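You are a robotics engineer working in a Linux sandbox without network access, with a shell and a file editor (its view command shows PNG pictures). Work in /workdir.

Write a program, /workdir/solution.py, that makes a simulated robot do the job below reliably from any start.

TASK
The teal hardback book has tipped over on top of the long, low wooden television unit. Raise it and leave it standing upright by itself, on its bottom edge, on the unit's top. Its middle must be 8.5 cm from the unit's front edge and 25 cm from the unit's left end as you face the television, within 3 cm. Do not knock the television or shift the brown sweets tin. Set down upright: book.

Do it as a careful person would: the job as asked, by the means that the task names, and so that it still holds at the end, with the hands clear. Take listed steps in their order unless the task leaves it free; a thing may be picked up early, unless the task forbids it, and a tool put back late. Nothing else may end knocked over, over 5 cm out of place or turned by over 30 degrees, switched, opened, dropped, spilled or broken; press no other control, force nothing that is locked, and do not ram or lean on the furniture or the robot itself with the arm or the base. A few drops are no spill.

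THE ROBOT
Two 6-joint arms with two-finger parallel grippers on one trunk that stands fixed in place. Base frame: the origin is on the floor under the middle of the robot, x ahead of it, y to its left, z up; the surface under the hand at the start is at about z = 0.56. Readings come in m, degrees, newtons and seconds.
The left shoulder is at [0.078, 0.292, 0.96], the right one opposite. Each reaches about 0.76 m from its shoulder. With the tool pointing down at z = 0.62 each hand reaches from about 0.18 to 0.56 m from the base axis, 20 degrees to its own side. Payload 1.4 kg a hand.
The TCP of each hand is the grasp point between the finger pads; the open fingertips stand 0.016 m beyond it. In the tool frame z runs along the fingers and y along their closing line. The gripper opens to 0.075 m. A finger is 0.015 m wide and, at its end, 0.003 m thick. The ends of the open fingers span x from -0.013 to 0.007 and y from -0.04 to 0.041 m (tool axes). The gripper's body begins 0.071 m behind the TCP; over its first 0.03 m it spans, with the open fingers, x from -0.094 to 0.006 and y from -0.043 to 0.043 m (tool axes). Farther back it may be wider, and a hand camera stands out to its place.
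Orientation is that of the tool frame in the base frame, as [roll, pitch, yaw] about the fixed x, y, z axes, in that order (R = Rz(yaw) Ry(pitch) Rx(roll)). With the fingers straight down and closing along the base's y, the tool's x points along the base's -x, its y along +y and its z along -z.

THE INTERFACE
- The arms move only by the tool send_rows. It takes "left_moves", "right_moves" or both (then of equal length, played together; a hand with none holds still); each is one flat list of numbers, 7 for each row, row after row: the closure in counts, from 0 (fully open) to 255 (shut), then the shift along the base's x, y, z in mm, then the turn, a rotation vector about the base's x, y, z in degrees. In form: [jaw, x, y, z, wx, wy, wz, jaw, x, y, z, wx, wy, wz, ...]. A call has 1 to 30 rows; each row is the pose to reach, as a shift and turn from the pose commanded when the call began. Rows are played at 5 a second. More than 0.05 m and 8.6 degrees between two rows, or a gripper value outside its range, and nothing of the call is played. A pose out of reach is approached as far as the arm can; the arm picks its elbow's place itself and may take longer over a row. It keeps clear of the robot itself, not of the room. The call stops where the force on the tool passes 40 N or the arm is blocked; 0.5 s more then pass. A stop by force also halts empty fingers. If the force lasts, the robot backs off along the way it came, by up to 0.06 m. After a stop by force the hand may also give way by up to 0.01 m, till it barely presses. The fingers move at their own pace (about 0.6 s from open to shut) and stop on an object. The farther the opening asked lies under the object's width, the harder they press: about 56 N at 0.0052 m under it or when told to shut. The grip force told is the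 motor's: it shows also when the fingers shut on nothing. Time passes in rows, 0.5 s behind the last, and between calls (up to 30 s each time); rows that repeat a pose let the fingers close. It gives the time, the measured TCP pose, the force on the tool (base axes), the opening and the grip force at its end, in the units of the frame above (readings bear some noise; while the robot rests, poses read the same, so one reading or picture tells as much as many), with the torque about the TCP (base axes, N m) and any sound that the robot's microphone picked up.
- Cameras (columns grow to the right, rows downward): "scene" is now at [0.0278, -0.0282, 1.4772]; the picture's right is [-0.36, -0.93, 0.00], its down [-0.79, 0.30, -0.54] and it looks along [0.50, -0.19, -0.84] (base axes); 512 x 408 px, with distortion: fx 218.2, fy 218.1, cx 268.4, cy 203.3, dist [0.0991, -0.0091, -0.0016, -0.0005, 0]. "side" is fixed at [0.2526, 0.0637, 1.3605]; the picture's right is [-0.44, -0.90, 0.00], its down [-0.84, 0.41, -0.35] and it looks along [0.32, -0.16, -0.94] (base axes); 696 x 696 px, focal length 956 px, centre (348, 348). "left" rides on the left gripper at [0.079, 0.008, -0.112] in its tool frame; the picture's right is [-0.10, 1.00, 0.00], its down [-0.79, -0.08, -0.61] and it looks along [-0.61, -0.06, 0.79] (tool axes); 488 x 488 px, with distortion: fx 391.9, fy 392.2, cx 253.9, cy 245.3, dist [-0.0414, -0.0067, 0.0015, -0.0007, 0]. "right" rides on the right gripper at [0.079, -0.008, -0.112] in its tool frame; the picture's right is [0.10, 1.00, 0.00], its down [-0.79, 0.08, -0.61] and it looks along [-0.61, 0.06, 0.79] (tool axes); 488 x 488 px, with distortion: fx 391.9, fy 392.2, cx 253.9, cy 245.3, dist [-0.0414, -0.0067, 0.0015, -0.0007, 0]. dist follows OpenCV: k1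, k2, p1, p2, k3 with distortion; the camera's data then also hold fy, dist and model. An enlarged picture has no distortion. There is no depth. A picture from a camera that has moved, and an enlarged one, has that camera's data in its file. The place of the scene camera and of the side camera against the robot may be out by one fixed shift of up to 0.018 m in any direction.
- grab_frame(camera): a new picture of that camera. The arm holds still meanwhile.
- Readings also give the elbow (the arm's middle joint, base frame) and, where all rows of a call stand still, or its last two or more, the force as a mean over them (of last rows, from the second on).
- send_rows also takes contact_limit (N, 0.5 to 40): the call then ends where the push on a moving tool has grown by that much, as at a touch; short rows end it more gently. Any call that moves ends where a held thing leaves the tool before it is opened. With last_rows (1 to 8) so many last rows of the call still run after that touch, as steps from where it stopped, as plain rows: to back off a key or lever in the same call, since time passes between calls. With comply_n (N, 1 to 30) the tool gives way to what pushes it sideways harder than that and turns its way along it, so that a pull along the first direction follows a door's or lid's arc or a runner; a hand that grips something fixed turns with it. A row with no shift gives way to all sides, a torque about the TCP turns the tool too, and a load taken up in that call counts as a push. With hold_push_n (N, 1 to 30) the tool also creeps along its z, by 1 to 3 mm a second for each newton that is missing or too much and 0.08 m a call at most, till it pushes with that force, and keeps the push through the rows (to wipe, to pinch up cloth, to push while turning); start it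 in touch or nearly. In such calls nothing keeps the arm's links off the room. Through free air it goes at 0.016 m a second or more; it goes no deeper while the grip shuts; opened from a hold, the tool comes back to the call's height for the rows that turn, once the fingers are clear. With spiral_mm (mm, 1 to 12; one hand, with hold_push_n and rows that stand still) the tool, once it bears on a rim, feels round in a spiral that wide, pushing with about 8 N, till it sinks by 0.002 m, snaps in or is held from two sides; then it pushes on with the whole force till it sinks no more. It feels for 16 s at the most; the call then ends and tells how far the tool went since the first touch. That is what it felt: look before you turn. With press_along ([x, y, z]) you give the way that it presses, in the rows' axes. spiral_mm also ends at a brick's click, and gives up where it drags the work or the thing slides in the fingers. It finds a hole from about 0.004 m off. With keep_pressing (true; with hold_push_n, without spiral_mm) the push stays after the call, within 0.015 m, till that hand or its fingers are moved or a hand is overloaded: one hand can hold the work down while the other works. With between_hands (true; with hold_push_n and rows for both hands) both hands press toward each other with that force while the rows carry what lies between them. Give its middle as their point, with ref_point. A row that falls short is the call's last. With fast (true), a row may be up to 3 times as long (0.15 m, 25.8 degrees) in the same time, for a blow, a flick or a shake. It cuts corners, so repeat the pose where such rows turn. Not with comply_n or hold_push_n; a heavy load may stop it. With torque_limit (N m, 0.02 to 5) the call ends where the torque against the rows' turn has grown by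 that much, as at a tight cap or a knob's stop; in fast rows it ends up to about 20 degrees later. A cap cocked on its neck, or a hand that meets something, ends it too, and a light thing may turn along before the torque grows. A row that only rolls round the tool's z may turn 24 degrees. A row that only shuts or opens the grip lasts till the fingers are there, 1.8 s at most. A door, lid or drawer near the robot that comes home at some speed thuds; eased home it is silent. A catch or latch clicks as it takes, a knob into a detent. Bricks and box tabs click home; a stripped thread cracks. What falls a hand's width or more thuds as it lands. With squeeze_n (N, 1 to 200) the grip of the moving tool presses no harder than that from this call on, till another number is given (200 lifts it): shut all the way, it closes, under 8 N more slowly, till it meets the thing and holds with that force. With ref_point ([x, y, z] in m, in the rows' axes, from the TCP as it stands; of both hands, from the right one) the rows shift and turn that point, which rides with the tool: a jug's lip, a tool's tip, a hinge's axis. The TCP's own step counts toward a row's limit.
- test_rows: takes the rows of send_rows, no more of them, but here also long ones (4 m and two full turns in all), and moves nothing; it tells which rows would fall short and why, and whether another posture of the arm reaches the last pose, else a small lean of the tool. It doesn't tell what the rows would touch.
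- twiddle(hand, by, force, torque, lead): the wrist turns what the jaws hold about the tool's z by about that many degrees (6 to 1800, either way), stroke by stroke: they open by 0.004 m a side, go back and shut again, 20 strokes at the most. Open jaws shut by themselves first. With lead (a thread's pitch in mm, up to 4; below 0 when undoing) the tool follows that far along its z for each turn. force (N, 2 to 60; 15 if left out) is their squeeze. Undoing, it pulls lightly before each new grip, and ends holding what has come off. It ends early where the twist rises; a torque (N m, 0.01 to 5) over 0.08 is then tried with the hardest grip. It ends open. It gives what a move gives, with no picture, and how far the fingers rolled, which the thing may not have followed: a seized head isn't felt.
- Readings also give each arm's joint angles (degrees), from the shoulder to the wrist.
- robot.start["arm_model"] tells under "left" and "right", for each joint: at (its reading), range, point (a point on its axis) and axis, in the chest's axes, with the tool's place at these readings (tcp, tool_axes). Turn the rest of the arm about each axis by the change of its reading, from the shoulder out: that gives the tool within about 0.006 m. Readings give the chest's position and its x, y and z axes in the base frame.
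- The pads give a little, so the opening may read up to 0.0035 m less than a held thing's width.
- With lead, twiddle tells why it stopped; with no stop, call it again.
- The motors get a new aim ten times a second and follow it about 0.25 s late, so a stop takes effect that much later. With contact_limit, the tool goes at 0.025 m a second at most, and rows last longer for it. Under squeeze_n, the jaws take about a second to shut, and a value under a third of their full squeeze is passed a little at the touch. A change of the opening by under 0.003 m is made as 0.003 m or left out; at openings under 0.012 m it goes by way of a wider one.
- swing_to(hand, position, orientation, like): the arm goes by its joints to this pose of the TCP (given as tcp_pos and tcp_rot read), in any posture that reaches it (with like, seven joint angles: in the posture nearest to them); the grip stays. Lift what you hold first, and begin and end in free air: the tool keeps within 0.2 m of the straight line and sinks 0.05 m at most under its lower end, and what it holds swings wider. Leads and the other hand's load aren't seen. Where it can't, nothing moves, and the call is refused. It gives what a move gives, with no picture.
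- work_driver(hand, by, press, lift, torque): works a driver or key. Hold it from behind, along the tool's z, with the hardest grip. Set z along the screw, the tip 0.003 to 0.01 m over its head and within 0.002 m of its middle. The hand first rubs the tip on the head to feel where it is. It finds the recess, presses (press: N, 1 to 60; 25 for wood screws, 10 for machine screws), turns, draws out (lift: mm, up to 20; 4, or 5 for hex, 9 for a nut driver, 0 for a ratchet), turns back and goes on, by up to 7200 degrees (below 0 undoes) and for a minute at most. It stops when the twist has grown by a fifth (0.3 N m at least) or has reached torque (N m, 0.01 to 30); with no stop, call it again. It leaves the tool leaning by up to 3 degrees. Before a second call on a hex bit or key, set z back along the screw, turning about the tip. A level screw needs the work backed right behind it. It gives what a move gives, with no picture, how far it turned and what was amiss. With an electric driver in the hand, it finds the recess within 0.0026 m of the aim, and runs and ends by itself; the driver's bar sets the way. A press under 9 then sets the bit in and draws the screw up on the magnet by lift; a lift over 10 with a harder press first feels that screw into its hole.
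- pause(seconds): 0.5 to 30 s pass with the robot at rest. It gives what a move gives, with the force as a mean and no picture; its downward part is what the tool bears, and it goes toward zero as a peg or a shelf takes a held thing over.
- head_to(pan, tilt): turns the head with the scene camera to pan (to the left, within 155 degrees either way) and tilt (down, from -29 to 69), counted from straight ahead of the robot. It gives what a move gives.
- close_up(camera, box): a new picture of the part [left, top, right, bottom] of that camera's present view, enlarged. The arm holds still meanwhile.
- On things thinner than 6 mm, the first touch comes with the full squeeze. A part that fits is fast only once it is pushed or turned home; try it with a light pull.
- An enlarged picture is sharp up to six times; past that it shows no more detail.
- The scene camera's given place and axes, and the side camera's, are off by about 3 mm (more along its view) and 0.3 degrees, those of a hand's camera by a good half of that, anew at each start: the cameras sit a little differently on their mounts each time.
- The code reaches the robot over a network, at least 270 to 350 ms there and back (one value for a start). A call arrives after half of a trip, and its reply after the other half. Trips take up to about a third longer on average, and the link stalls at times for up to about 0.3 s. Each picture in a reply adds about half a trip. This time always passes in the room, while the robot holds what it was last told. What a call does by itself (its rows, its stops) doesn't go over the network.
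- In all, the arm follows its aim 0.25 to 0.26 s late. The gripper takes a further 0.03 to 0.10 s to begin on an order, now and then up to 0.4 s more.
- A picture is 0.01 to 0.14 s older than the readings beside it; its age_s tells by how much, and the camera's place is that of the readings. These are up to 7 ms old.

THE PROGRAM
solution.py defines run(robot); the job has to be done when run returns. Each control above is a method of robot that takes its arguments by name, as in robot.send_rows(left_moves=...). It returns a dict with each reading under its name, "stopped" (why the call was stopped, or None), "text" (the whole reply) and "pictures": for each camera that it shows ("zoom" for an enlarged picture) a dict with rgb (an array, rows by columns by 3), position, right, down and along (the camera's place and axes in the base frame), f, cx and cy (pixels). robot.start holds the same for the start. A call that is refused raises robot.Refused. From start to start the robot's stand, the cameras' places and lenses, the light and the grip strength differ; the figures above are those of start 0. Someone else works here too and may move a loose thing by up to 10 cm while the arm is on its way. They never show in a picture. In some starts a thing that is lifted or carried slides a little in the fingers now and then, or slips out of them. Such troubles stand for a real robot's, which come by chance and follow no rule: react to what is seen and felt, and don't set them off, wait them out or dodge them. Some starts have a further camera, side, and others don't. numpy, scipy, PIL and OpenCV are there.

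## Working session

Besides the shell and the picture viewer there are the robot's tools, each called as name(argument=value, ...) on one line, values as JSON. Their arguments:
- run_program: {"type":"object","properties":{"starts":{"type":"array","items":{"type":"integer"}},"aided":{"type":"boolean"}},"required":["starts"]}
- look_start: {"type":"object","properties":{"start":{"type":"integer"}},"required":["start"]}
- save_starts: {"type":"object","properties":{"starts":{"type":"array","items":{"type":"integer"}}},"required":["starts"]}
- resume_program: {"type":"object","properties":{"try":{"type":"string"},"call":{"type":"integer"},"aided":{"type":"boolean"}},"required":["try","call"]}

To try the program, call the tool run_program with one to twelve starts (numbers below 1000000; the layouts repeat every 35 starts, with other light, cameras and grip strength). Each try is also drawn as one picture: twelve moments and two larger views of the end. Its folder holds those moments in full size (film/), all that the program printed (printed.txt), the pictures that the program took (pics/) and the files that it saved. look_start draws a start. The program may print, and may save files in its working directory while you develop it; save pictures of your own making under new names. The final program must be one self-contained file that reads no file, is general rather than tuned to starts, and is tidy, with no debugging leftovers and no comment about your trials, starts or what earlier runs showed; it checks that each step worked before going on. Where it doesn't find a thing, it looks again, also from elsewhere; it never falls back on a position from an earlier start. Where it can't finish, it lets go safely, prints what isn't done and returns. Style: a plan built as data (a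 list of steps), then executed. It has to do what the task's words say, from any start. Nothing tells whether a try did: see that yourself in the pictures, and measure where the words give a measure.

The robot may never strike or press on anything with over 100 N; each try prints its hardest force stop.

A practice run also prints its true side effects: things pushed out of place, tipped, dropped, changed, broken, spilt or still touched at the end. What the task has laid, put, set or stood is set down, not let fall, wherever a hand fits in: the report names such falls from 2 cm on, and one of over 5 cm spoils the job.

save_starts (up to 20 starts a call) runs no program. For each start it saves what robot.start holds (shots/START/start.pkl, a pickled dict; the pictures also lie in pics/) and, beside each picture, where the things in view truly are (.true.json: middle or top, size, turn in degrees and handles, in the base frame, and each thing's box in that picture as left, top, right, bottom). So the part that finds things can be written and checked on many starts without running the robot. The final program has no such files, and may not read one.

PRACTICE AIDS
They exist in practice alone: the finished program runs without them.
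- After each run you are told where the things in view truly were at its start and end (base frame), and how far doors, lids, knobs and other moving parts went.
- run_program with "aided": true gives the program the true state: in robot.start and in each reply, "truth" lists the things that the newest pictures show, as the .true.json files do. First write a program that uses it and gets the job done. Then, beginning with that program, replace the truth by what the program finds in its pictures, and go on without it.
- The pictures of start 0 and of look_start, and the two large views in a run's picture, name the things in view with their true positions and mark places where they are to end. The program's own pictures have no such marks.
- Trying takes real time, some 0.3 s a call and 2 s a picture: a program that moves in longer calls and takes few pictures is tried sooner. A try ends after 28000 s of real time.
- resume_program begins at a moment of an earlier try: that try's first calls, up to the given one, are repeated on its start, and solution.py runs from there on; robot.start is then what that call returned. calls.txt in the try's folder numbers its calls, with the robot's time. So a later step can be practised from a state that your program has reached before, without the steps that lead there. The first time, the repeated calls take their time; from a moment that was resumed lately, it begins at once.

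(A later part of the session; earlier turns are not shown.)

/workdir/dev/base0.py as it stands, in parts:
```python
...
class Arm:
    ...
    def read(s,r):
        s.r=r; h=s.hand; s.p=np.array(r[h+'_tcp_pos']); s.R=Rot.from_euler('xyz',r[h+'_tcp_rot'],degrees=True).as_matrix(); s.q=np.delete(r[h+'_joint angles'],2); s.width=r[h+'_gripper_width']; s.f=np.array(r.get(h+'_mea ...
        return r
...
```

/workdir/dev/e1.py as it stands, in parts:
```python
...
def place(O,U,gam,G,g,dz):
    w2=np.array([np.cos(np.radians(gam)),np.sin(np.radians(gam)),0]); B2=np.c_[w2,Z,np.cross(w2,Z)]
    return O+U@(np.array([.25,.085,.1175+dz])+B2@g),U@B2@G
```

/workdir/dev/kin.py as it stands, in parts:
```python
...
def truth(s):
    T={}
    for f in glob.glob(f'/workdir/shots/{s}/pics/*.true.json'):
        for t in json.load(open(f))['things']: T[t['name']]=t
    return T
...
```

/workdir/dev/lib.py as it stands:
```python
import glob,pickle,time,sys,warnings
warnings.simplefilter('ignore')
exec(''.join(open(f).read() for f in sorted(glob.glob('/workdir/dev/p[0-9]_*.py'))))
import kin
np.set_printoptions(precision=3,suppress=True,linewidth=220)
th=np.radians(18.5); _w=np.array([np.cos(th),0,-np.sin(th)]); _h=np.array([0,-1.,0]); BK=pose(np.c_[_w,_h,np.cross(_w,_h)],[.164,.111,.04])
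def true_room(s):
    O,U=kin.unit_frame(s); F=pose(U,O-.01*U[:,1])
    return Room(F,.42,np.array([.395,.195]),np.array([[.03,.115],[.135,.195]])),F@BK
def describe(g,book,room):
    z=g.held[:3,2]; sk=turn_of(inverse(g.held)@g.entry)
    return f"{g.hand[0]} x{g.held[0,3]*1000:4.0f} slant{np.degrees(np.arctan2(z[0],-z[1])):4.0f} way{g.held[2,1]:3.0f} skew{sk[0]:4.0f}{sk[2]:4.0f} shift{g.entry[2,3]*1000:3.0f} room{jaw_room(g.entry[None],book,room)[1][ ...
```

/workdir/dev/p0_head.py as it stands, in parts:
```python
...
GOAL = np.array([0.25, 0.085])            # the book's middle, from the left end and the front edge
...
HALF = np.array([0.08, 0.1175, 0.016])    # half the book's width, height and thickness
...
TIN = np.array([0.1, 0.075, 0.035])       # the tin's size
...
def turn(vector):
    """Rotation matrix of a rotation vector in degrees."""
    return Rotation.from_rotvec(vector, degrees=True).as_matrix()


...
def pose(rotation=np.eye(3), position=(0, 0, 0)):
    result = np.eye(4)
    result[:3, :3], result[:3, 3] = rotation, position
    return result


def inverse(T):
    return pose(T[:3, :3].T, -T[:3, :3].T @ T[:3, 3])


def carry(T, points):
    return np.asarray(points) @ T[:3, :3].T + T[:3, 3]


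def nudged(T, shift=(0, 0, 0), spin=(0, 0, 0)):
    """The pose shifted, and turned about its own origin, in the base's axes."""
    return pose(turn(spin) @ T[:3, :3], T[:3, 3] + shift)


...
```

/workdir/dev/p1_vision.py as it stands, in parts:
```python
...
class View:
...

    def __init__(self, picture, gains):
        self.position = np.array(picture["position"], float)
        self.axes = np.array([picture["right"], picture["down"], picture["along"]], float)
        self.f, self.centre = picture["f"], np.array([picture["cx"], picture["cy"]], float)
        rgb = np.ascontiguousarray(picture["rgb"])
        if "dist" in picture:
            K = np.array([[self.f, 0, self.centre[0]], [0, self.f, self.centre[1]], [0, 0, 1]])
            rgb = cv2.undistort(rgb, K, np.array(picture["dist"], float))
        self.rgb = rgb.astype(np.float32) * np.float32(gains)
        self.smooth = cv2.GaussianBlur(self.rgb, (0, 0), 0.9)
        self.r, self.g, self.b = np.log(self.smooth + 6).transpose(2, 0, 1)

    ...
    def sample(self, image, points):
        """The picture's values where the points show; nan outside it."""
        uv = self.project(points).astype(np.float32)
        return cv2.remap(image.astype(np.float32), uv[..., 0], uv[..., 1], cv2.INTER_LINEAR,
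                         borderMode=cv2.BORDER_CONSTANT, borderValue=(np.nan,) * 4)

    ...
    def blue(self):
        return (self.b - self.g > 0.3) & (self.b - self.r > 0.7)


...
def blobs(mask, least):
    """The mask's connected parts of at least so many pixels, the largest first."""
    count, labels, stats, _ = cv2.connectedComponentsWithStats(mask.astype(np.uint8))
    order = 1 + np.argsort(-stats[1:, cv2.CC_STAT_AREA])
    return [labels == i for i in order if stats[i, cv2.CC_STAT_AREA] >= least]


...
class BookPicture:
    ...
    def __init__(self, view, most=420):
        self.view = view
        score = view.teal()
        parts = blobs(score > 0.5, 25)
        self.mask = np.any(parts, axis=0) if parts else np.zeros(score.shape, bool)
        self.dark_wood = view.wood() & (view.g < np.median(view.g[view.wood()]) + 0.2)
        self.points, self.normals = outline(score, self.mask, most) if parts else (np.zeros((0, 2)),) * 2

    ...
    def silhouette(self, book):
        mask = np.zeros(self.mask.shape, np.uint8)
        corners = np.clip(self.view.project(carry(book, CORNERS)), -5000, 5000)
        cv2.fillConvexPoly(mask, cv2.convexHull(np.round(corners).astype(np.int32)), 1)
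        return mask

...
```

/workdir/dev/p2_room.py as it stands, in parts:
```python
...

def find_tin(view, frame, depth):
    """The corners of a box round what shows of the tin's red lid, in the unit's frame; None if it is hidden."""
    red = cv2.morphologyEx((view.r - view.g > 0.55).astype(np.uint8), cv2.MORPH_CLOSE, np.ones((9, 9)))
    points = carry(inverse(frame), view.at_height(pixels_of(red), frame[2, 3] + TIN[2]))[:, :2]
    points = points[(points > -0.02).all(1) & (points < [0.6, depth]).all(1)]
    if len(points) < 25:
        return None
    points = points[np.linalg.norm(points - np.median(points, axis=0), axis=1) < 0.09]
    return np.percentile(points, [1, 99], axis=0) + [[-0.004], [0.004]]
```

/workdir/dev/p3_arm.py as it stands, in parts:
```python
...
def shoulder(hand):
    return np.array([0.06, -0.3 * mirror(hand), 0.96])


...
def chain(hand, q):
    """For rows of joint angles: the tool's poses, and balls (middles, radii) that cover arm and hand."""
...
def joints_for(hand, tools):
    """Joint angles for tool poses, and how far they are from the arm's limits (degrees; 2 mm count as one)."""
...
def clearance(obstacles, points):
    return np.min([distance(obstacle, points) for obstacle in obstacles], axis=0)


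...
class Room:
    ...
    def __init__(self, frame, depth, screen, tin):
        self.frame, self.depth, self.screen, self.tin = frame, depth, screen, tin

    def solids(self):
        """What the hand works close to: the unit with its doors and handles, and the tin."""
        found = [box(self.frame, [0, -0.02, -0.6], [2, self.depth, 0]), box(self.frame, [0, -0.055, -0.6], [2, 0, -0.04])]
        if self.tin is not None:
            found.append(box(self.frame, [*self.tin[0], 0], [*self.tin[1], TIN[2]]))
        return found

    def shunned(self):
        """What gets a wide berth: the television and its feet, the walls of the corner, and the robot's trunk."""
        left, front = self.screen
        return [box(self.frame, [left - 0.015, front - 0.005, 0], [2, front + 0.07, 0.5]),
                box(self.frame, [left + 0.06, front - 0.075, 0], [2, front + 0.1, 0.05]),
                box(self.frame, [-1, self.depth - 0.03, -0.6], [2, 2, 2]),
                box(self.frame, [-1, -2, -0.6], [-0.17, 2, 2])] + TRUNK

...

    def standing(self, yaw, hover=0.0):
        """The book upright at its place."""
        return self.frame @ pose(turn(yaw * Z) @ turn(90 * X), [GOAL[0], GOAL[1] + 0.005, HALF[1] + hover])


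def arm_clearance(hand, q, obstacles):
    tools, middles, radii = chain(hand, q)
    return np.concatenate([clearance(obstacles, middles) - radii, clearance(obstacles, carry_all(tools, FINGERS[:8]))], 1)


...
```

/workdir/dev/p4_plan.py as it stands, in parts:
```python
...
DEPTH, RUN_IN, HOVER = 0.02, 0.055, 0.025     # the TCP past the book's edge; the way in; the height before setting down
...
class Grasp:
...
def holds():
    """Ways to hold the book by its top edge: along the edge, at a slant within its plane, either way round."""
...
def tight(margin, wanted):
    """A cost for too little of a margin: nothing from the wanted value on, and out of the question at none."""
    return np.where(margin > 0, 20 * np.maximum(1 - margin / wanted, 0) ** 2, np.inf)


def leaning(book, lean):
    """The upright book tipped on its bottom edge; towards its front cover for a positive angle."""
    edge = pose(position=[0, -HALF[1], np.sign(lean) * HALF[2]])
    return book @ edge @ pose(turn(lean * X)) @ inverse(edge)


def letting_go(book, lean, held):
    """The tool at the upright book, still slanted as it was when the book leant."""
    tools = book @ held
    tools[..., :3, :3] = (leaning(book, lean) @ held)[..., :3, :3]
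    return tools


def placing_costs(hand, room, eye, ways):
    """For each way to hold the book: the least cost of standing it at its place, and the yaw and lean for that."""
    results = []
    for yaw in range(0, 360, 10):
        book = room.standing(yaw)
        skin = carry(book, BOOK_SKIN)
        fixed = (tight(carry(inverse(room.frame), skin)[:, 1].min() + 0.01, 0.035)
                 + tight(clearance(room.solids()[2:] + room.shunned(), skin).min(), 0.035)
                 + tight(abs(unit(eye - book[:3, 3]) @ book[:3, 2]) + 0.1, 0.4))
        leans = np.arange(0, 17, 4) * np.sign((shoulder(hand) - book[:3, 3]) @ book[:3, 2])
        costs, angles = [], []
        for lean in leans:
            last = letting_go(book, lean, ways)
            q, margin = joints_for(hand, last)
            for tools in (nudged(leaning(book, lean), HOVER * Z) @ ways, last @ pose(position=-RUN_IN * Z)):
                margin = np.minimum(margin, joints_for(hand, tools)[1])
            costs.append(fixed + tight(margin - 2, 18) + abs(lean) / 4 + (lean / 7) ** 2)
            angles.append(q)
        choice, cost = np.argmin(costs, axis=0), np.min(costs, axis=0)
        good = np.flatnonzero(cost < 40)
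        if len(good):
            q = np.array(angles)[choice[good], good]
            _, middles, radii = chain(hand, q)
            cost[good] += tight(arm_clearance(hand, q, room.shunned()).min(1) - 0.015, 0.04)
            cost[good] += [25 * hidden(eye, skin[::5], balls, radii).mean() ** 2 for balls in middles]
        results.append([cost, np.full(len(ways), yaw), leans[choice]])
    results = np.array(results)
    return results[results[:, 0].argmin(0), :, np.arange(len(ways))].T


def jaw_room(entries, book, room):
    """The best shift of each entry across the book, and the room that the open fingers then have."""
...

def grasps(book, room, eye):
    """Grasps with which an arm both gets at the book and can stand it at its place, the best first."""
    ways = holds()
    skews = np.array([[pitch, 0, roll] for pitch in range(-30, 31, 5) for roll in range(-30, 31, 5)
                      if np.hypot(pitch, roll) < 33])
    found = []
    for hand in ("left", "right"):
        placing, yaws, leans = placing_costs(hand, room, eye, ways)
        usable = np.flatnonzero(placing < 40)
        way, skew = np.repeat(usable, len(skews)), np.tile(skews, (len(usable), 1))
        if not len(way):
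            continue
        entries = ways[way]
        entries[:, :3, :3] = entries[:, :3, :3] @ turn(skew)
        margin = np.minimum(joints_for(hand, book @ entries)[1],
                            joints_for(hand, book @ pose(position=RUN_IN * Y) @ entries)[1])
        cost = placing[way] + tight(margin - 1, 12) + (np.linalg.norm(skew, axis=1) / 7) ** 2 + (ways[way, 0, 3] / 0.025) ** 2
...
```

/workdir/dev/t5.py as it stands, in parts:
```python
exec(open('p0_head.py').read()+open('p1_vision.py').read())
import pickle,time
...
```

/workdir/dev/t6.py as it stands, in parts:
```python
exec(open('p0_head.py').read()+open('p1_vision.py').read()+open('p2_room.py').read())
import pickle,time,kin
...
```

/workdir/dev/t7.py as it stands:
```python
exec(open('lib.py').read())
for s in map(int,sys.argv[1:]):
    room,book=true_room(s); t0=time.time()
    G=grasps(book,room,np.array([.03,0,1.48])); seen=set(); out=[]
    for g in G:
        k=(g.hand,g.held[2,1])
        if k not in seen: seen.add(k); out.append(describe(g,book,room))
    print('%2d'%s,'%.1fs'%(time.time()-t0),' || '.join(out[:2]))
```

View /workdir/dev/m1.png

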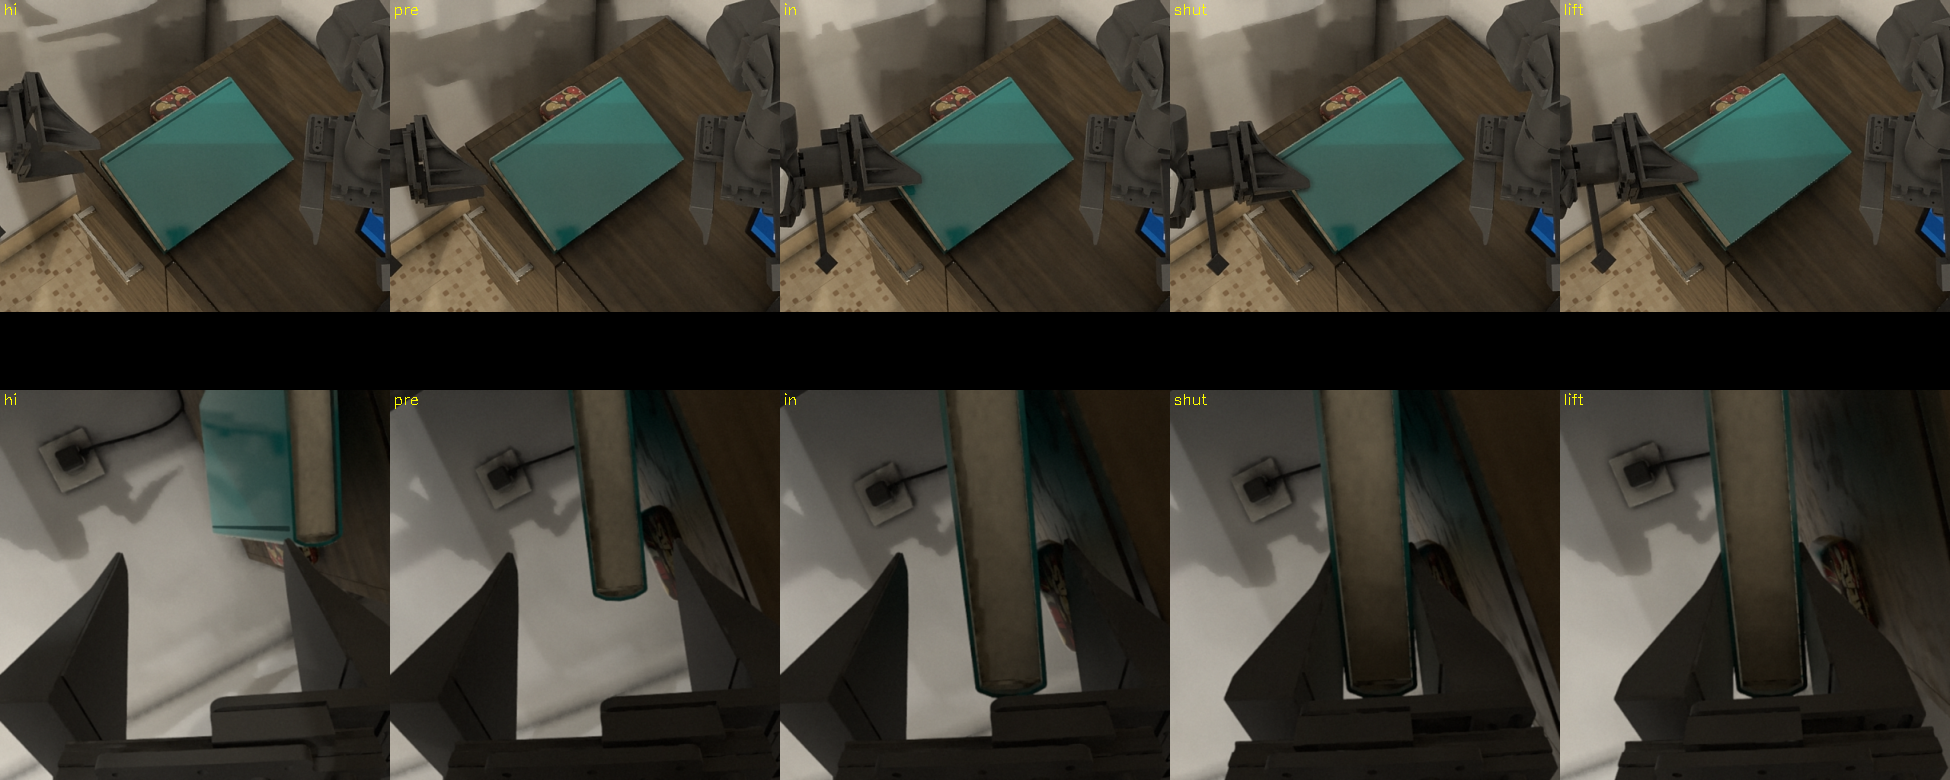

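```bash
cd /workdir/dev; time python3 t7.py $(seq 0 34) | cut -c1-250; python3 - <<'E'
exec(open('lib.py').read())
for s in range(35):
    room,book=true_room(s); F=room.frame
    print(s,'L',carry(inverse(F),shoulder('left'))[:2],'R',carry(inverse(F),shoulder('right'))[:2],'goalL %.3f goalR %.3f'%tuple(np.linalg.norm((room.standing(0)[:3,3]-shoulder(h))[:2]) for h in('left','right')),'pickL %.3f pickR %.3f'%tuple(np.linalg.norm((carry(book,[-.03,.1,0])-shoulder(h))[:2]) for h in('left','right')))
E
```

```text
 0 2.3s l x -50 slant  20 way  1 skew -20   5 shift  0 room 12 pick 27 yaw  40 lean  4 place 15 cost 33.0
 1 1.9s l x -40 slant  30 way  1 skew -15  -0 shift -2 room 11 pick 25 yaw  30 lean  0 place 22 cost 20.4
 2 2.0s l x -50 slant  20 way  1 skew -25   5 shift  0 room 10 pick 24 yaw  40 lean  8 place 14 cost 40.6
 3 1.6s r x -40 slant -20 way  1 skew -25  10 shift -2 room 10 pick 15 yaw 350 lean  0 place 49 cost 28.7 || r x  10 slant  15 way -1 skew  30   5 shift -8 room  4 pick  8 yaw 190 lean -0 place 47 cost 56.3
 4 1.9s l x -50 slant  20 way  1 skew -15   5 shift -2 room 12 pick 28 yaw  40 lean  0 place 16 cost 26.0
 5 2.1s l x -50 slant  20 way  1 skew -25  15 shift  0 room  9 pick 21 yaw  40 lean 12 place  7 cost 62.0
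 6 2.1s l x -40 slant  30 way  1 skew -15  -0 shift -2 room 11 pick 26 yaw  30 lean  0 place 25 cost 17.4
 7 1.7s l x -40 slant  20 way  1 skew -20  -0 shift  0 room 11 pick 28 yaw  40 lean  4 place 18 cost 28.8
 8 1.9s l x -50 slant  15 way  1 skew -25  -0 shift  0 room 11 pick 21 yaw  40 lean 12 place 13 cost 47.2
 9 2.0s l x -50 slant  25 way  1 skew -15  -0 shift -2 room 13 pick 26 yaw  40 lean  0 place 17 cost 23.2
10 1.6s l x -30 slant  15 way  1 skew -25  -0 shift  0 room 10 pick 27 yaw  40 lean 12 place 14 cost 42.2
11 2.0s l x -40 slant  30 way  1 skew -15  -0 shift -2 room 11 pick 26 yaw  30 lean  0 place 21 cost 20.4
12 1.8s 
13 1.9s l x -40 slant  30 way  1 skew -15  -0 shift -2 room 11 pick 25 yaw  30 lean  0 place 22 cost 20.8
14 2.1s l x -50 slant  15 way  1 skew -25  -0 shift  0 room 11 pick 23 yaw  40 lean 12 place 10 cost 52.5
15 1.9s l x -40 slant  10 way  1 skew -20  -0 shift -2 room 11 pick 27 yaw  40 lean  8 place 15 cost 34.5
16 1.8s l x -50 slant  25 way  1 skew -20   5 shift  0 room 12 pick 21 yaw  40 lean  4 place 12 cost 38.3
17 1.6s r x -30 slant -20 way  1 skew -25  10 shift -4 room  9 pick 17 yaw 350 lean  0 place 66 cost 35.2
18 2.3s l x -50 slant  20 way  1 skew -20   5 shift  0 room 12 pick 26 yaw  30 lean 16 place 11 cost 47.8
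19 1.8s l x -50 slant  20 way  1 skew -20   5 shift  0 room 12 pick 27 yaw  40 lean  4 place 16 cost 31.3
20 1.7s r x -30 slant -15 way  1 skew -25   5 shift -4 room  9 pick 17 yaw 350 lean  0 place 64 cost 31.6
21 1.8s l x -40 slant  10 way  1 skew -30  -0 shift  0 room  8 pick 20 yaw  40 lean 16 place  9 cost 62.5
22 1.8s l x -40 slant  10 way  1 skew -25   0 shift  0 room 11 pick 27 yaw  40 lean 12 place 15 cost 41.3
23 1.9s l x -50 slant  10 way  1 skew -30   5 shift  0 room  7 pick 19 yaw  40 lean 16 place  8 cost 68.8
24 1.7s l x -40 slant  30 way  1 skew -10  -0 shift -6 room 11 pick 17 yaw  10 lean  0 place 40 cost 11.1
25 2.3s l x -50 slant  15 way  1 skew -25   5 shift  0 room  9 pick 23 yaw  40 lean 12 place 11 cost 50.2
26 2.1s l x -40 slant  10 way  1 skew -25   0 shift  0 room 11 pick 27 yaw  40 lean 12 place 13 cost 43.8
27 1.7s l x -50 slant  20 way  1 skew -20   5 shift  0 room 12 pick 27 yaw  40 lean  4 place 15 cost 32.2
28 2.3s 
29 1.7s l x -50 slant  10 way  1 skew -30   5 shift  0 room  7 pick 19 yaw  40 lean 16 place  7 cost 70.2
30 1.6s r x -30 slant -15 way  1 skew -25   5 shift -4 room  9 pick 17 yaw 350 lean  0 place 65 cost 32.8
31 2.1s l x -50 slant  25 way  1 skew -25   5 shift  0 room 10 pick 18 yaw  40 lean  8 place 10 cost 51.0
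32 1.7s 
33 1.7s 
34 2.1s l x -50 slant  15 way  1 skew -25  -0 shift  0 room 11 pick 24 yaw  40 lean 12 place 10 cost 52.3
0 L [ 0.38  -0.472] R [ 0.761 -0.008] goalL 0.577 goalR 0.520 pickL 0.541 pickR 0.626
1 L [ 0.361 -0.414] R [ 0.829 -0.04 ] goalL 0.516 goalR 0.594 pickL 0.481 pickR 0.696
2 L [ 0.393 -0.483] R [ 0.789 -0.032] goalL 0.590 goalR 0.553 pickL 0.556 pickR 0.655
3 L [ 0.538 -0.586] R [0.542 0.014] goalL 0.735 goalR 0.302 pickL 0.720 pickR 0.407
4 L [ 0.375 -0.444] R [ 0.809 -0.03 ] goalL 0.548 goalR 0.572 pickL 0.514 pickR 0.675
5 L [ 0.359 -0.532] R [ 0.771 -0.096] goalL 0.631 goalR 0.553 pickL 0.587 pickR 0.644
6 L [ 0.331 -0.413] R [ 0.8   -0.039] goalL 0.510 goalR 0.565 pickL 0.467 pickR 0.667
7 L [ 0.402 -0.439] R [ 0.837 -0.026] goalL 0.551 goalR 0.598 pickL 0.524 pickR 0.702
8 L [ 0.4   -0.496] R [ 0.804 -0.052] goalL 0.604 goalR 0.572 pickL 0.571 pickR 0.672
9 L [ 0.365 -0.429] R [ 0.814 -0.03 ] goalL 0.531 goalR 0.576 pickL 0.496 pickR 0.679
10 L [ 0.408 -0.479] R [ 0.849 -0.073] goalL 0.590 goalR 0.621 pickL 0.560 pickR 0.719
11 L [ 0.352 -0.422] R [ 0.821 -0.048] goalL 0.522 goalR 0.587 pickL 0.484 pickR 0.688
12 L [ 0.416 -0.524] R [ 0.789 -0.054] goalL 0.636 goalR 0.558 pickL 0.604 pickR 0.656
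13 L [ 0.364 -0.412] R [ 0.833 -0.038] goalL 0.515 goalR 0.597 pickL 0.481 pickR 0.699
14 L [ 0.368 -0.518] R [ 0.78  -0.082] goalL 0.619 goalR 0.557 pickL 0.578 pickR 0.651
15 L [ 0.409 -0.456] R [ 0.829 -0.028] goalL 0.569 goalR 0.591 pickL 0.541 pickR 0.694
16 L [ 0.373 -0.486] R [ 0.822 -0.087] goalL 0.589 goalR 0.599 pickL 0.551 pickR 0.693
17 L [ 0.538 -0.627] R [ 0.605 -0.031] goalL 0.773 goalR 0.375 pickL 0.755 pickR 0.471
18 L [ 0.336 -0.519] R [ 0.763 -0.098] goalL 0.615 goalR 0.546 pickL 0.566 pickR 0.637
19 L [ 0.394 -0.46 ] R [ 0.829 -0.046] goalL 0.568 goalR 0.594 pickL 0.537 pickR 0.695
20 L [ 0.544 -0.639] R [ 0.59  -0.041] goalL 0.786 goalR 0.364 pickL 0.768 pickR 0.457
21 L [ 0.423 -0.503] R [ 0.804 -0.039] goalL 0.618 goalR 0.569 pickL 0.589 pickR 0.670
22 L [ 0.423 -0.472] R [ 0.835 -0.036] goalL 0.588 goalR 0.599 pickL 0.562 pickR 0.701
23 L [ 0.416 -0.512] R [ 0.796 -0.049] goalL 0.625 goalR 0.564 pickL 0.594 pickR 0.664
24 L [ 0.311 -0.26 ] R [ 0.908 -0.317] goalL 0.356 goalR 0.774 pickL 0.323 pickR 0.839
25 L [ 0.394 -0.502] R [ 0.767 -0.031] goalL 0.609 goalR 0.531 pickL 0.574 pickR 0.633
26 L [ 0.401 -0.486] R [ 0.782 -0.022] goalL 0.595 goalR 0.543 pickL 0.563 pickR 0.647
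27 L [ 0.393 -0.462] R [ 0.842 -0.064] goalL 0.571 goalR 0.612 pickL 0.539 pickR 0.711
28 L [ 0.361 -0.543] R [ 0.742 -0.079] goalL 0.642 goalR 0.520 pickL 0.598 pickR 0.613
29 L [ 0.415 -0.514] R [ 0.82  -0.071] goalL 0.626 goalR 0.592 pickL 0.595 pickR 0.689
30 L [ 0.536 -0.631] R [ 0.592 -0.034] goalL 0.776 goalR 0.364 pickL 0.757 pickR 0.459
31 L [ 0.349 -0.52 ] R [ 0.784 -0.106] goalL 0.618 goalR 0.569 pickL 0.573 pickR 0.659
32 L [ 0.422 -0.512] R [ 0.803 -0.049] goalL 0.626 goalR 0.570 pickL 0.597 pickR 0.670
33 L [ 0.415 -0.519] R [ 0.804 -0.062] goalL 0.631 goalR 0.574 pickL 0.599 pickR 0.672
34 L [ 0.365 -0.518] R [ 0.777 -0.082] goalL 0.619 goalR 0.554 pickL 0.576 pickR 0.648
real	1m7.475s
user	1m6.049s
sys	0m0.645s
```

```bash
cd /workdir/dev; cat > t8.py <<'E'
exec(open('lib.py').read())
# what limits the far stands: best place margin per (way, slant, x, lean), best pick margin per skew
for s in map(int,sys.argv[1:]):
    room,book=true_room(s); print('start',s)
    for way in (1,-1):
      for slant in (-30,-20,-10,0,10,20,30,40):
        z=turn(slant*Z)@-Y; held=pose(np.c_[np.cross(way*Z,z),way*Z,z],[-.04,HALF[1]-DEPTH,0])
        row=[]
        for lean in (0,8,16,24):
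            best=(-99,0)
            for yaw in range(0,360,5):
                b=room.standing(yaw); l=lean*np.sign((shoulder('left')-b[:3,3])@b[:3,2])
                m=min(joints_for('left',letting_go(b,l,held))[1],joints_for('left',nudged(leaning(b,l),HOVER*Z)@held)[1])
                best=max(best,(float(m),yaw))
            row.append('%4.0f@%3d'%best)
        pk=[]
        for pitch in (0,10,20,30,35):
            best=(-99,0,0)
            for roll in range(-30,31,5):
                e=held.copy(); e[:3,:3]=e[:3,:3]@turn([-way*pitch,0,roll]); sh,sp=jaw_room(e[None],book,room); e[2,3]+=sh[0]
                m=min(joints_for('left',book@e)[1],joints_for('left',book@nudged(e,RUN_IN*Y))[1])
                if sp[0]>.004: best=max(best,(float(min(m,12))+sp[0]*1000,roll,sp[0]*1000,float(m)))
            pk.append('m%4.0f r%3d s%3.0f'%(best[3],best[1],best[2]) if len(best)>3 else ' '*15)
        print('way%2d slant%4d'%(way,slant),' '.join(row),' | ',' | '.join(pk))
E
python3 t8.py 12 28
```

```text
start 12
way 1 slant -30  -31@285  -24@245  -12@225    2@355  |  m -10 r 25 s  7 | m  -4 r  5 s  7 | m   3 r 20 s  9 | m  15 r 15 s  9 | m  22 r 15 s  7
way 1 slant -20  -52@330  -34@200  -17@195   -1@195  |  m  -4 r  0 s  7 | m   1 r  5 s  8 | m   9 r 10 s  9 | m  21 r 10 s  9 | m  28 r  5 s  7
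way 1 slant -10  -35@ 80  -24@145  -11@165    4@175  |  m   1 r 30 s  8 | m   9 r  0 s  8 | m  17 r 15 s 10 | m  26 r  5 s 10 | m  28 r  0 s  8
way 1 slant   0  -22@145  -12@155   -2@165    9@175  |  m  -1 r 30 s  7 | m  12 r 15 s  8 | m  19 r  0 s 11 | m  25 r  0 s 10 | m  25 r  0 s  8
way 1 slant  10  -11@150   -5@160    4@ 45   12@175  |  m  -8 r  0 s  9 | m   9 r 20 s  8 | m  12 r  0 s 11 | m  14 r -5 s 10 | m  15 r -5 s  7
way 1 slant  20   -5@155    2@ 50    7@ 45   12@ 40  |  m  -8 r 30 s  9 | m   2 r 25 s  9 | m  10 r 25 s  5 | m   6 r  5 s  5 | m   4 r  0 s  6
way 1 slant  30   -2@ 55    3@ 50    8@ 45   14@ 40  |  m -17 r 30 s  9 | m  -9 r 25 s  9 | m  -2 r 25 s  5 | m  -2 r 15 s  4 | m -18 r-15 s  5
way 1 slant  40    2@160    3@165    9@ 45   15@170  |  m -34 r 30 s  9 | m -26 r 25 s  9 | m -18 r 25 s  5 | m -17 r 15 s  5 | m -25 r  0 s  6
way-1 slant -30  -14@335   -7@340    0@225    6@220  |                  |                 | m  -6 r 20 s  5 | m   7 r 10 s  4 | m   3 r 15 s  5
way-1 slant -20  -20@245  -13@335   -4@345    4@220  |                  | m -20 r 30 s  4 | m   5 r  5 s  5 | m  10 r  0 s  5 | m  11 r  0 s  6
way-1 slant -10  -33@315  -23@245  -12@340    2@220  |                  | m   1 r  5 s  5 | m  11 r-10 s  5 | m  12 r-10 s  5 | m  12 r-10 s  5
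way-1 slant   0  -51@300  -34@ 10  -18@200   -2@ 15  |  m  -1 r  5 s  4 | m   6 r -5 s  6 | m  12 r-15 s  6 | m  13 r-20 s  5 | m   3 r-10 s  6
way-1 slant  10  -34@105  -26@ 65  -12@ 45    3@175  |  m   5 r-10 s  5 | m  15 r-20 s  5 | m  12 r-25 s  7 | m   7 r-25 s  4 | m   1 r-20 s  5
way-1 slant  20  -13@105   -8@130    1@145   13@ 55  |  m   7 r-15 s  6 | m  13 r-30 s  4 | m   4 r-30 s  6 | m  -6 r-25 s  6 | m -11 r-20 s  5
way-1 slant  30    9@105   12@120   18@135   27@145  |  m   7 r-25 s  5 | m  -6 r-30 s  6 | m -13 r-30 s  8 | m -17 r-30 s  5 | m -21 r-25 s  6
way-1 slant  40   29@105   31@ 95   35@ 85   41@135  |  m -26 r-30 s  5 | m -32 r-30 s  8 | m -33 r-30 s  8 | m -32 r-30 s  7 | m -32 r-30 s  5
start 28
way 1 slant -30  -34@280  -27@320  -15@340   -1@210  |  m -14 r 25 s  7 | m  -8 r 30 s  8 | m   1 r 20 s  9 | m  13 r 15 s  9 | m  21 r 15 s  7
way 1 slant -20  -55@235  -37@  5  -20@ 10   -4@ 10  |  m  -9 r  0 s  7 | m  -3 r  5 s  8 | m   6 r 10 s  9 | m  17 r 10 s  9 | m  25 r  5 s  7
way 1 slant -10  -37@ 75  -28@ 60  -14@ 40    1@165  |  m  -4 r  0 s  8 | m   4 r  0 s  8 | m  13 r  5 s 10 | m  25 r  5 s 10 | m  30 r  0 s  8
way 1 slant   0  -22@ 65  -14@145   -5@ 40    6@165  |  m   4 r 15 s  8 | m  13 r  0 s  9 | m  22 r  0 s 11 | m  28 r  0 s 10 | m  30 r  0 s  8
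way 1 slant  10  -14@ 55   -6@150    2@ 40   10@165  |  m   4 r 30 s  8 | m  13 r -5 s  9 | m  21 r  0 s 11 | m  23 r -5 s 10 | m  23 r -5 s  7
way 1 slant  20   -8@ 50   -0@ 45    7@160   12@165  |  m  -2 r 30 s  9 | m  11 r 25 s  9 | m  12 r  5 s 10 | m  11 r -5 s  8 | m  13 r  0 s  6
way 1 slant  30   -2@150    3@155    8@160   14@165  |  m  -7 r 30 s  9 | m   1 r 25 s  9 | m   8 r 25 s  5 | m   7 r 15 s  4 | m  -7 r-15 s  5
way 1 slant  40   -1@ 45    2@155    9@160   12@ 35  |  m -20 r 30 s  9 | m -14 r 25 s  9 | m  -6 r 25 s  5 | m  -7 r 15 s  5 | m -15 r  0 s  6
way-1 slant -30  -15@325  -10@225   -2@220    5@215  |                  |                 | m  -5 r 20 s  5 | m  10 r 10 s  4 | m   7 r 15 s  5
way-1 slant -20  -23@240  -16@230   -7@335    3@215  |                  | m -19 r 30 s  4 | m   6 r  5 s  5 | m  13 r  0 s  5 | m  14 r  0 s  6
way-1 slant -10  -36@250  -26@240  -15@225   -2@215  |                  | m  -2 r  5 s  5 | m   8 r -5 s  6 | m  12 r -5 s  7 | m  12 r -5 s  6
way-1 slant   0  -54@270  -37@195  -21@  5   -5@190  |  m  -6 r  0 s  5 | m   2 r -5 s  6 | m  14 r-15 s  6 | m  13 r-15 s  7 | m   8 r-10 s  6
way-1 slant  10  -37@100  -29@140  -15@160   -0@ 30  |  m   1 r  5 s  6 | m  11 r-15 s  6 | m  13 r-20 s  9 | m  13 r-25 s  4 | m   7 r-20 s  5
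way-1 slant  20  -16@100  -11@ 75   -2@ 60   10@150  |  m   9 r-15 s  6 | m  15 r-25 s  6 | m  11 r-30 s  6 | m   2 r-25 s  6 | m  -4 r-20 s  5
way-1 slant  30    6@100    9@ 85   15@ 70   24@ 60  |  m  13 r-25 s  5 | m   5 r-30 s  6 | m  -4 r-30 s  8 | m  -8 r-30 s  5 | m -13 r-25 s  6
way-1 slant  40   26@100   28@110   32@120   38@ 70  |  m  -3 r-30 s  5 | m -17 r-30 s  8 | m -22 r-30 s  8 | m -23 r-30 s  7 | m -23 r-30 s  5
```

save_starts(starts=[47,63,38,59])

```text
shots/47: start.pkl, pics/000_scene.true.json, pics/000_right.true.json, pics/000_left.true.json, pics/000_side.true.json
shots/63: start.pkl, pics/000_scene.true.json, pics/000_right.true.json, pics/000_left.true.json, pics/000_side.true.json
shots/38: start.pkl, pics/000_scene.true.json, pics/000_right.true.json, pics/000_left.true.json, pics/000_side.true.json
shots/59: start.pkl, pics/000_scene.true.json, pics/000_right.true.json, pics/000_left.true.json, pics/000_side.true.json
```

```bash
cd /workdir/dev; python3 - <<'E'
exec(open('lib.py').read())
for s in (12,47,28,63,3,38,24,59):
    room,book=true_room(s); F=room.frame
    print(s,'L',carry(inverse(F),shoulder('left'))[:2],'R',carry(inverse(F),shoulder('right'))[:2], kin.truth(s)['book'])
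E
```

```text
12 L [ 0.416 -0.524] R [ 0.789 -0.054] {'name': 'book', 'centre': [0.652, -0.041, 0.6], 'size': [0.032, 0.16, 0.235], 'yaw': 38.0, 'tilt': 90, 'foot_top_z': [0.56, 0.641], 'box': [47, 191, 256, 358]}
47 L [ 0.416 -0.524] R [ 0.789 -0.054] {'name': 'book', 'centre': [0.652, -0.041, 0.6], 'size': [0.032, 0.16, 0.235], 'yaw': 38.0, 'tilt': 90, 'foot_top_z': [0.56, 0.641], 'box': [158, 217, 264, 397]}
28 L [ 0.361 -0.543] R [ 0.742 -0.079] {'name': 'book', 'centre': [0.627, -0.08, 0.6], 'size': [0.032, 0.16, 0.235], 'yaw': 39.0, 'tilt': 90, 'foot_top_z': [0.56, 0.641], 'box': [-8, 155, 193, 344]}
63 L [ 0.361 -0.543] R [ 0.742 -0.079] {'name': 'book', 'centre': [0.627, -0.08, 0.6], 'size': [0.032, 0.16, 0.235], 'yaw': 39.0, 'tilt': 90, 'foot_top_z': [0.56, 0.641], 'box': [-8, 222, 200, 379]}
3 L [ 0.538 -0.586] R [0.542 0.014] {'name': 'book', 'centre': [0.439, -0.394, 0.6], 'size': [0.032, 0.16, 0.235], 'yaw': 0.0, 'tilt': 90, 'foot_top_z': [0.56, 0.641], 'box': [-8, 290, 13, 368]}
38 L [ 0.538 -0.586] R [0.542 0.014] {'name': 'book', 'centre': [0.439, -0.394, 0.6], 'size': [0.032, 0.16, 0.235], 'yaw': 0.0, 'tilt': 90, 'foot_top_z': [0.56, 0.641], 'box': [-8, 167, 72, 317]}
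24 L [ 0.311 -0.26 ] R [ 0.908 -0.317] {'name': 'book', 'centre': [0.416, 0.481, 0.6], 'size': [0.032, 0.16, 0.235], 'yaw': 95.0, 'tilt': 90, 'foot_top_z': [0.56, 0.641], 'box': [260, -16, 506, 236]}
59 L [ 0.311 -0.26 ] R [ 0.908 -0.317] {'name': 'book', 'centre': [0.416, 0.481, 0.6], 'size': [0.032, 0.16, 0.235], 'yaw': 95.0, 'tilt': 90, 'foot_top_z': [0.56, 0.641], 'box': [209, -16, 478, 250]}
```

```bash
cd /workdir/dev; python3 - <<'E'
import re
p=open('p1_vision.py').read()
p=p.replace('''    def __init__(self, picture, gains):
        self.position = np.array(picture["position"], float)''','''    def __init__(self, picture, gains, shift=0):
        self.position = np.array(picture["position"], float) + shift''') if 'def __init__(self, picture, gains):' in p else p
open('p1_vision.py','w').write(p)
p=open('p0_head.py').read()
p=p.replace('''    def __init__(self, picture, gains):
        self.position = np.array(picture["position"], float)''','''    def __init__(self, picture, gains, shift=0):
        self.position = np.array(picture["position"], float) + shift''')
open('p0_head.py','w').write(p)

p=open('p1_vision.py').read()
p=p.replace('''        parts = blobs(score > 0.5, 25)
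''','''        by_screen = cv2.dilate(view.blue().astype(np.uint8), np.ones((9, 9), np.uint8)) > 0
        parts = [part for part in blobs(score > 0.5, 25) if by_screen[part].mean() < 0.6]
''')
open('p1_vision.py','w').write(p)

p=open('p2_room.py').read()
i=p.index('def find_tin')
p=p[:i]+'''def find_tin(picture, book, frame, depth):
    """Two corners of a box round the tin, in the unit's frame: its red lid shows, or else the book hides it."""
    view, cell = picture.view, 0.002
    xs, ys = np.meshgrid(np.arange(-0.04, 0.5, cell), np.arange(-0.04, depth, cell))
    grid = carry(frame, np.stack([xs, ys, np.full_like(xs, TIN[2])], -1))
    red = cv2.morphologyEx((view.r - view.g > 0.55).astype(np.uint8), cv2.MORPH_CLOSE, np.ones((9, 9)))
    red = view.sample(red, grid) > 0.5
    if red.sum() < 10:
        return None
    bare = view.sample(picture.silhouette(book), grid) < 0.5
    score = cv2.blur(np.where(red, 3.0, -1.0 * bare), tuple(np.round(TIN[:2] / cell).astype(int)))
    best = score > score.max() - 0.01
    return np.percentile(np.c_[xs[best], ys[best]], [0, 100], axis=0) + np.outer([-1, 1], TIN[:2] / 2 + 0.002)


'''
open('p2_room.py','w').write(p)

p=open('p3_arm.py').read()
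p=p.replace('''    def standing(self, yaw, hover=0.0):
        """The book upright at its place."""
        return self.frame @ pose(turn(yaw * Z) @ turn(90 * X), [GOAL[0], GOAL[1] + 0.005, HALF[1] + hover])
''','''    def standing(self, yaw):
        """The book upright at its place; the top's rounded front edge ends a little inside the seam."""
        return self.frame @ pose(turn(yaw * Z) @ turn(90 * X), [GOAL[0], GOAL[1] + 0.005, HALF[1]])
''')
open('p3_arm.py','w').write(p)

p=open('p4_plan.py').read()
p=p.replace('''def letting_go(book, lean, held):''','''def placed(room, yaw, lean):
    """The upright book, a little to the near side of its place where the arm is short of reach."""
    return room.standing(yaw) @ pose(position=np.clip(lean / 2000, -0.01, 0.01) * Z)


def letting_go(book, lean, held):''')
p=p.replace('''        leans = np.arange(0, 17, 4) *''','''        leans = np.arange(0, 25, 4) *''')
p=p.replace('''            last = letting_go(book, lean, ways)
''','''            book = placed(room, yaw, lean)
            last = letting_go(book, lean, ways)
''')
p=p.replace('abs(lean) / 4 + (lean / 7) ** 2','abs(lean) / 4 + (lean / 8) ** 2')
p=p.replace('good = np.flatnonzero(cost < 40)','good = np.flatnonzero(cost < 50)').replace('usable = np.flatnonzero(placing < 40)','usable = np.flatnonzero(placing < 70)')
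open('p4_plan.py','w').write(p)
p=open('lib.py').read()
p=p.replace('letting_go(room.standing(g.yaw),g.lean,g.held)','letting_go(placed(room,g.yaw,g.lean),g.lean,g.held)').replace("p[0-9]_*.py","p[0-8]_*.py")
open('lib.py','w').write(p)
E
grep -n "shift=0" p*.py; python3 t7.py 0 1 3 5 12 21 24 28 29 32 33 | cut -c1-250
```

```text
p1_vision.py:6:    def __init__(self, picture, gains, shift=0):
 0 2.5s l x -50 slant  20 way  1 skew -20   5 shift  0 room 12 pick 27 yaw  40 lean  4 place 15 cost 32.8
 1 2.1s l x -40 slant  30 way  1 skew -15  -0 shift -2 room 11 pick 25 yaw  30 lean  0 place 22 cost 20.4
 3 1.8s r x -40 slant -20 way  1 skew -25  10 shift -2 room 10 pick 15 yaw 350 lean  0 place 49 cost 28.7 || r x  10 slant  15 way -1 skew  30   5 shift -8 room  4 pick  8 yaw 190 lean -0 place 47 cost 56.3
 5 2.5s 
12 2.2s 
21 2.1s l x -10 slant   0 way  1 skew -25   0 shift -8 room  7 pick 26 yaw  30 lean 24 place 17 cost 56.0
24 1.8s l x -40 slant  30 way  1 skew -10  -0 shift -6 room 11 pick 17 yaw  10 lean  0 place 40 cost 11.1
28 2.5s 
29 2.0s 
32 2.1s 
33 2.1s 
```

```bash
cd /workdir/dev; python3 - <<'E'
p=open('p4_plan.py').read()
i=p.index('def grasps(')
p=p[:i]+'''def entry_costs(hand, entries, book, room):
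    """Centre each entry in the room that its fingers have, and tell the cost of how tight that is."""
    shift, spare = jaw_room(entries, book, room)
    entries[:, 2, 3] += shift
    q = joints_for(hand, book @ entries)[0]
    _, middles, radii = chain(hand, q)
    return (tight(spare - 0.002, 0.011) + tight(arm_clearance(hand, q, room.shunned()).min(1) - 0.01, 0.04)
            + tight((clearance(room.solids(), middles) - radii).min(1) + 0.008, 0.016))


def best_grasp(book, room, eye):
    """The best grasp with which an arm both gets at the book and can stand it at its place, or None."""
    ways = holds()
    skews = np.array([[pitch, 0, roll] for pitch in range(-30, 31, 5) for roll in range(-30, 31, 5)
                      if np.hypot(pitch, roll) < 33])
    way, skew = np.repeat(np.arange(len(ways)), len(skews)), np.tile(skews, (len(ways), 1))
    entries = ways[way]
    entries[:, :3, :3] = entries[:, :3, :3] @ turn(skew)
    best, least = None, 150
    for hand in ("left", "right"):
        placing, yaws, leans = placing_costs(hand, room, eye, ways)
        margin = np.minimum(joints_for(hand, book @ entries)[1],
                            joints_for(hand, book @ pose(position=RUN_IN * Y) @ entries)[1])
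        cost = (placing[way] + tight(margin - 1, 12) + (np.linalg.norm(skew, axis=1) / 7) ** 2
                + (ways[way, 0, 3] / 0.025) ** 2)
        for batch in np.array_split(np.argsort(cost), 80):
            if cost[batch[0]] >= least:
                break
            centred = entries[batch]
            total = cost[batch] + entry_costs(hand, centred, book, room)
            if total.min() < least:
                i, least = way[batch[total.argmin()]], total.min()
                best = Grasp(hand, ways[i], centred[total.argmin()], yaws[i], leans[i], least)
    return best


'''
open('p4_plan.py','w').write(p)
E
cat > t7.py <<'E'
exec(open('lib.py').read())
for s in map(int,sys.argv[1:]):
    room,book=true_room(s); t0=time.time()
    g=best_grasp(book,room,np.array([.03,0,1.48]))
    print('%2d'%s,'%.1fs'%(time.time()-t0),g and describe(g,book,room))
E
python3 t7.py 0 1 3 5 8 12 14 18 21 23 24 28 29 32 33 | cut -c1-250
```

```text
 0 4.9s l x -50 slant  20 way  1 skew -20   5 shift  0 room 12 pick 27 yaw  40 lean  4 place 15 cost 32.8
 1 3.7s l x -40 slant  30 way  1 skew -15  -0 shift -2 room 11 pick 25 yaw  30 lean  0 place 22 cost 20.4
 3 2.4s r x -40 slant -20 way  1 skew -25  10 shift -2 room 10 pick 15 yaw 350 lean  0 place 49 cost 28.7
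 5 6.2s l x -40 slant  10 way  1 skew -25   5 shift  0 room  9 pick 26 yaw  30 lean 20 place 11 cost 54.0
 8 5.5s l x -30 slant   5 way  1 skew -25   0 shift -2 room 10 pick 27 yaw  30 lean 20 place 19 cost 44.6
12 5.7s l x -40 slant   0 way  1 skew -30   5 shift -2 room  9 pick 26 yaw  30 lean 24 place 11 cost 64.8
14 5.4s l x -40 slant  10 way  1 skew -25   0 shift  0 room 11 pick 26 yaw  30 lean 20 place 16 cost 46.6
18 5.1s l x -50 slant  20 way  1 skew -20   5 shift  0 room 12 pick 26 yaw  30 lean 16 place 15 cost 42.3
21 5.9s l x -30 slant   0 way  1 skew -30   0 shift -2 room 10 pick 27 yaw  30 lean 24 place 19 cost 53.7
23 5.9s l x -30 slant   0 way  1 skew -30   0 shift -2 room 10 pick 27 yaw  30 lean 24 place 16 cost 55.7
24 3.1s l x -40 slant  30 way  1 skew -10  -0 shift -6 room 11 pick 17 yaw  10 lean  0 place 40 cost 11.1
28 5.8s l x -50 slant   0 way  1 skew -30   0 shift -2 room 10 pick 28 yaw  30 lean 24 place 12 cost 60.9
29 5.8s l x -30 slant   0 way  1 skew -30   0 shift -2 room 10 pick 27 yaw  30 lean 24 place 15 cost 55.6
32 5.8s l x -30 slant   0 way  1 skew -30   0 shift -2 room 10 pick 27 yaw  30 lean 24 place 15 cost 57.3
33 5.8s l x -40 slant   0 way  1 skew -30   0 shift -2 room 10 pick 26 yaw  30 lean 24 place 14 cost 58.8
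```

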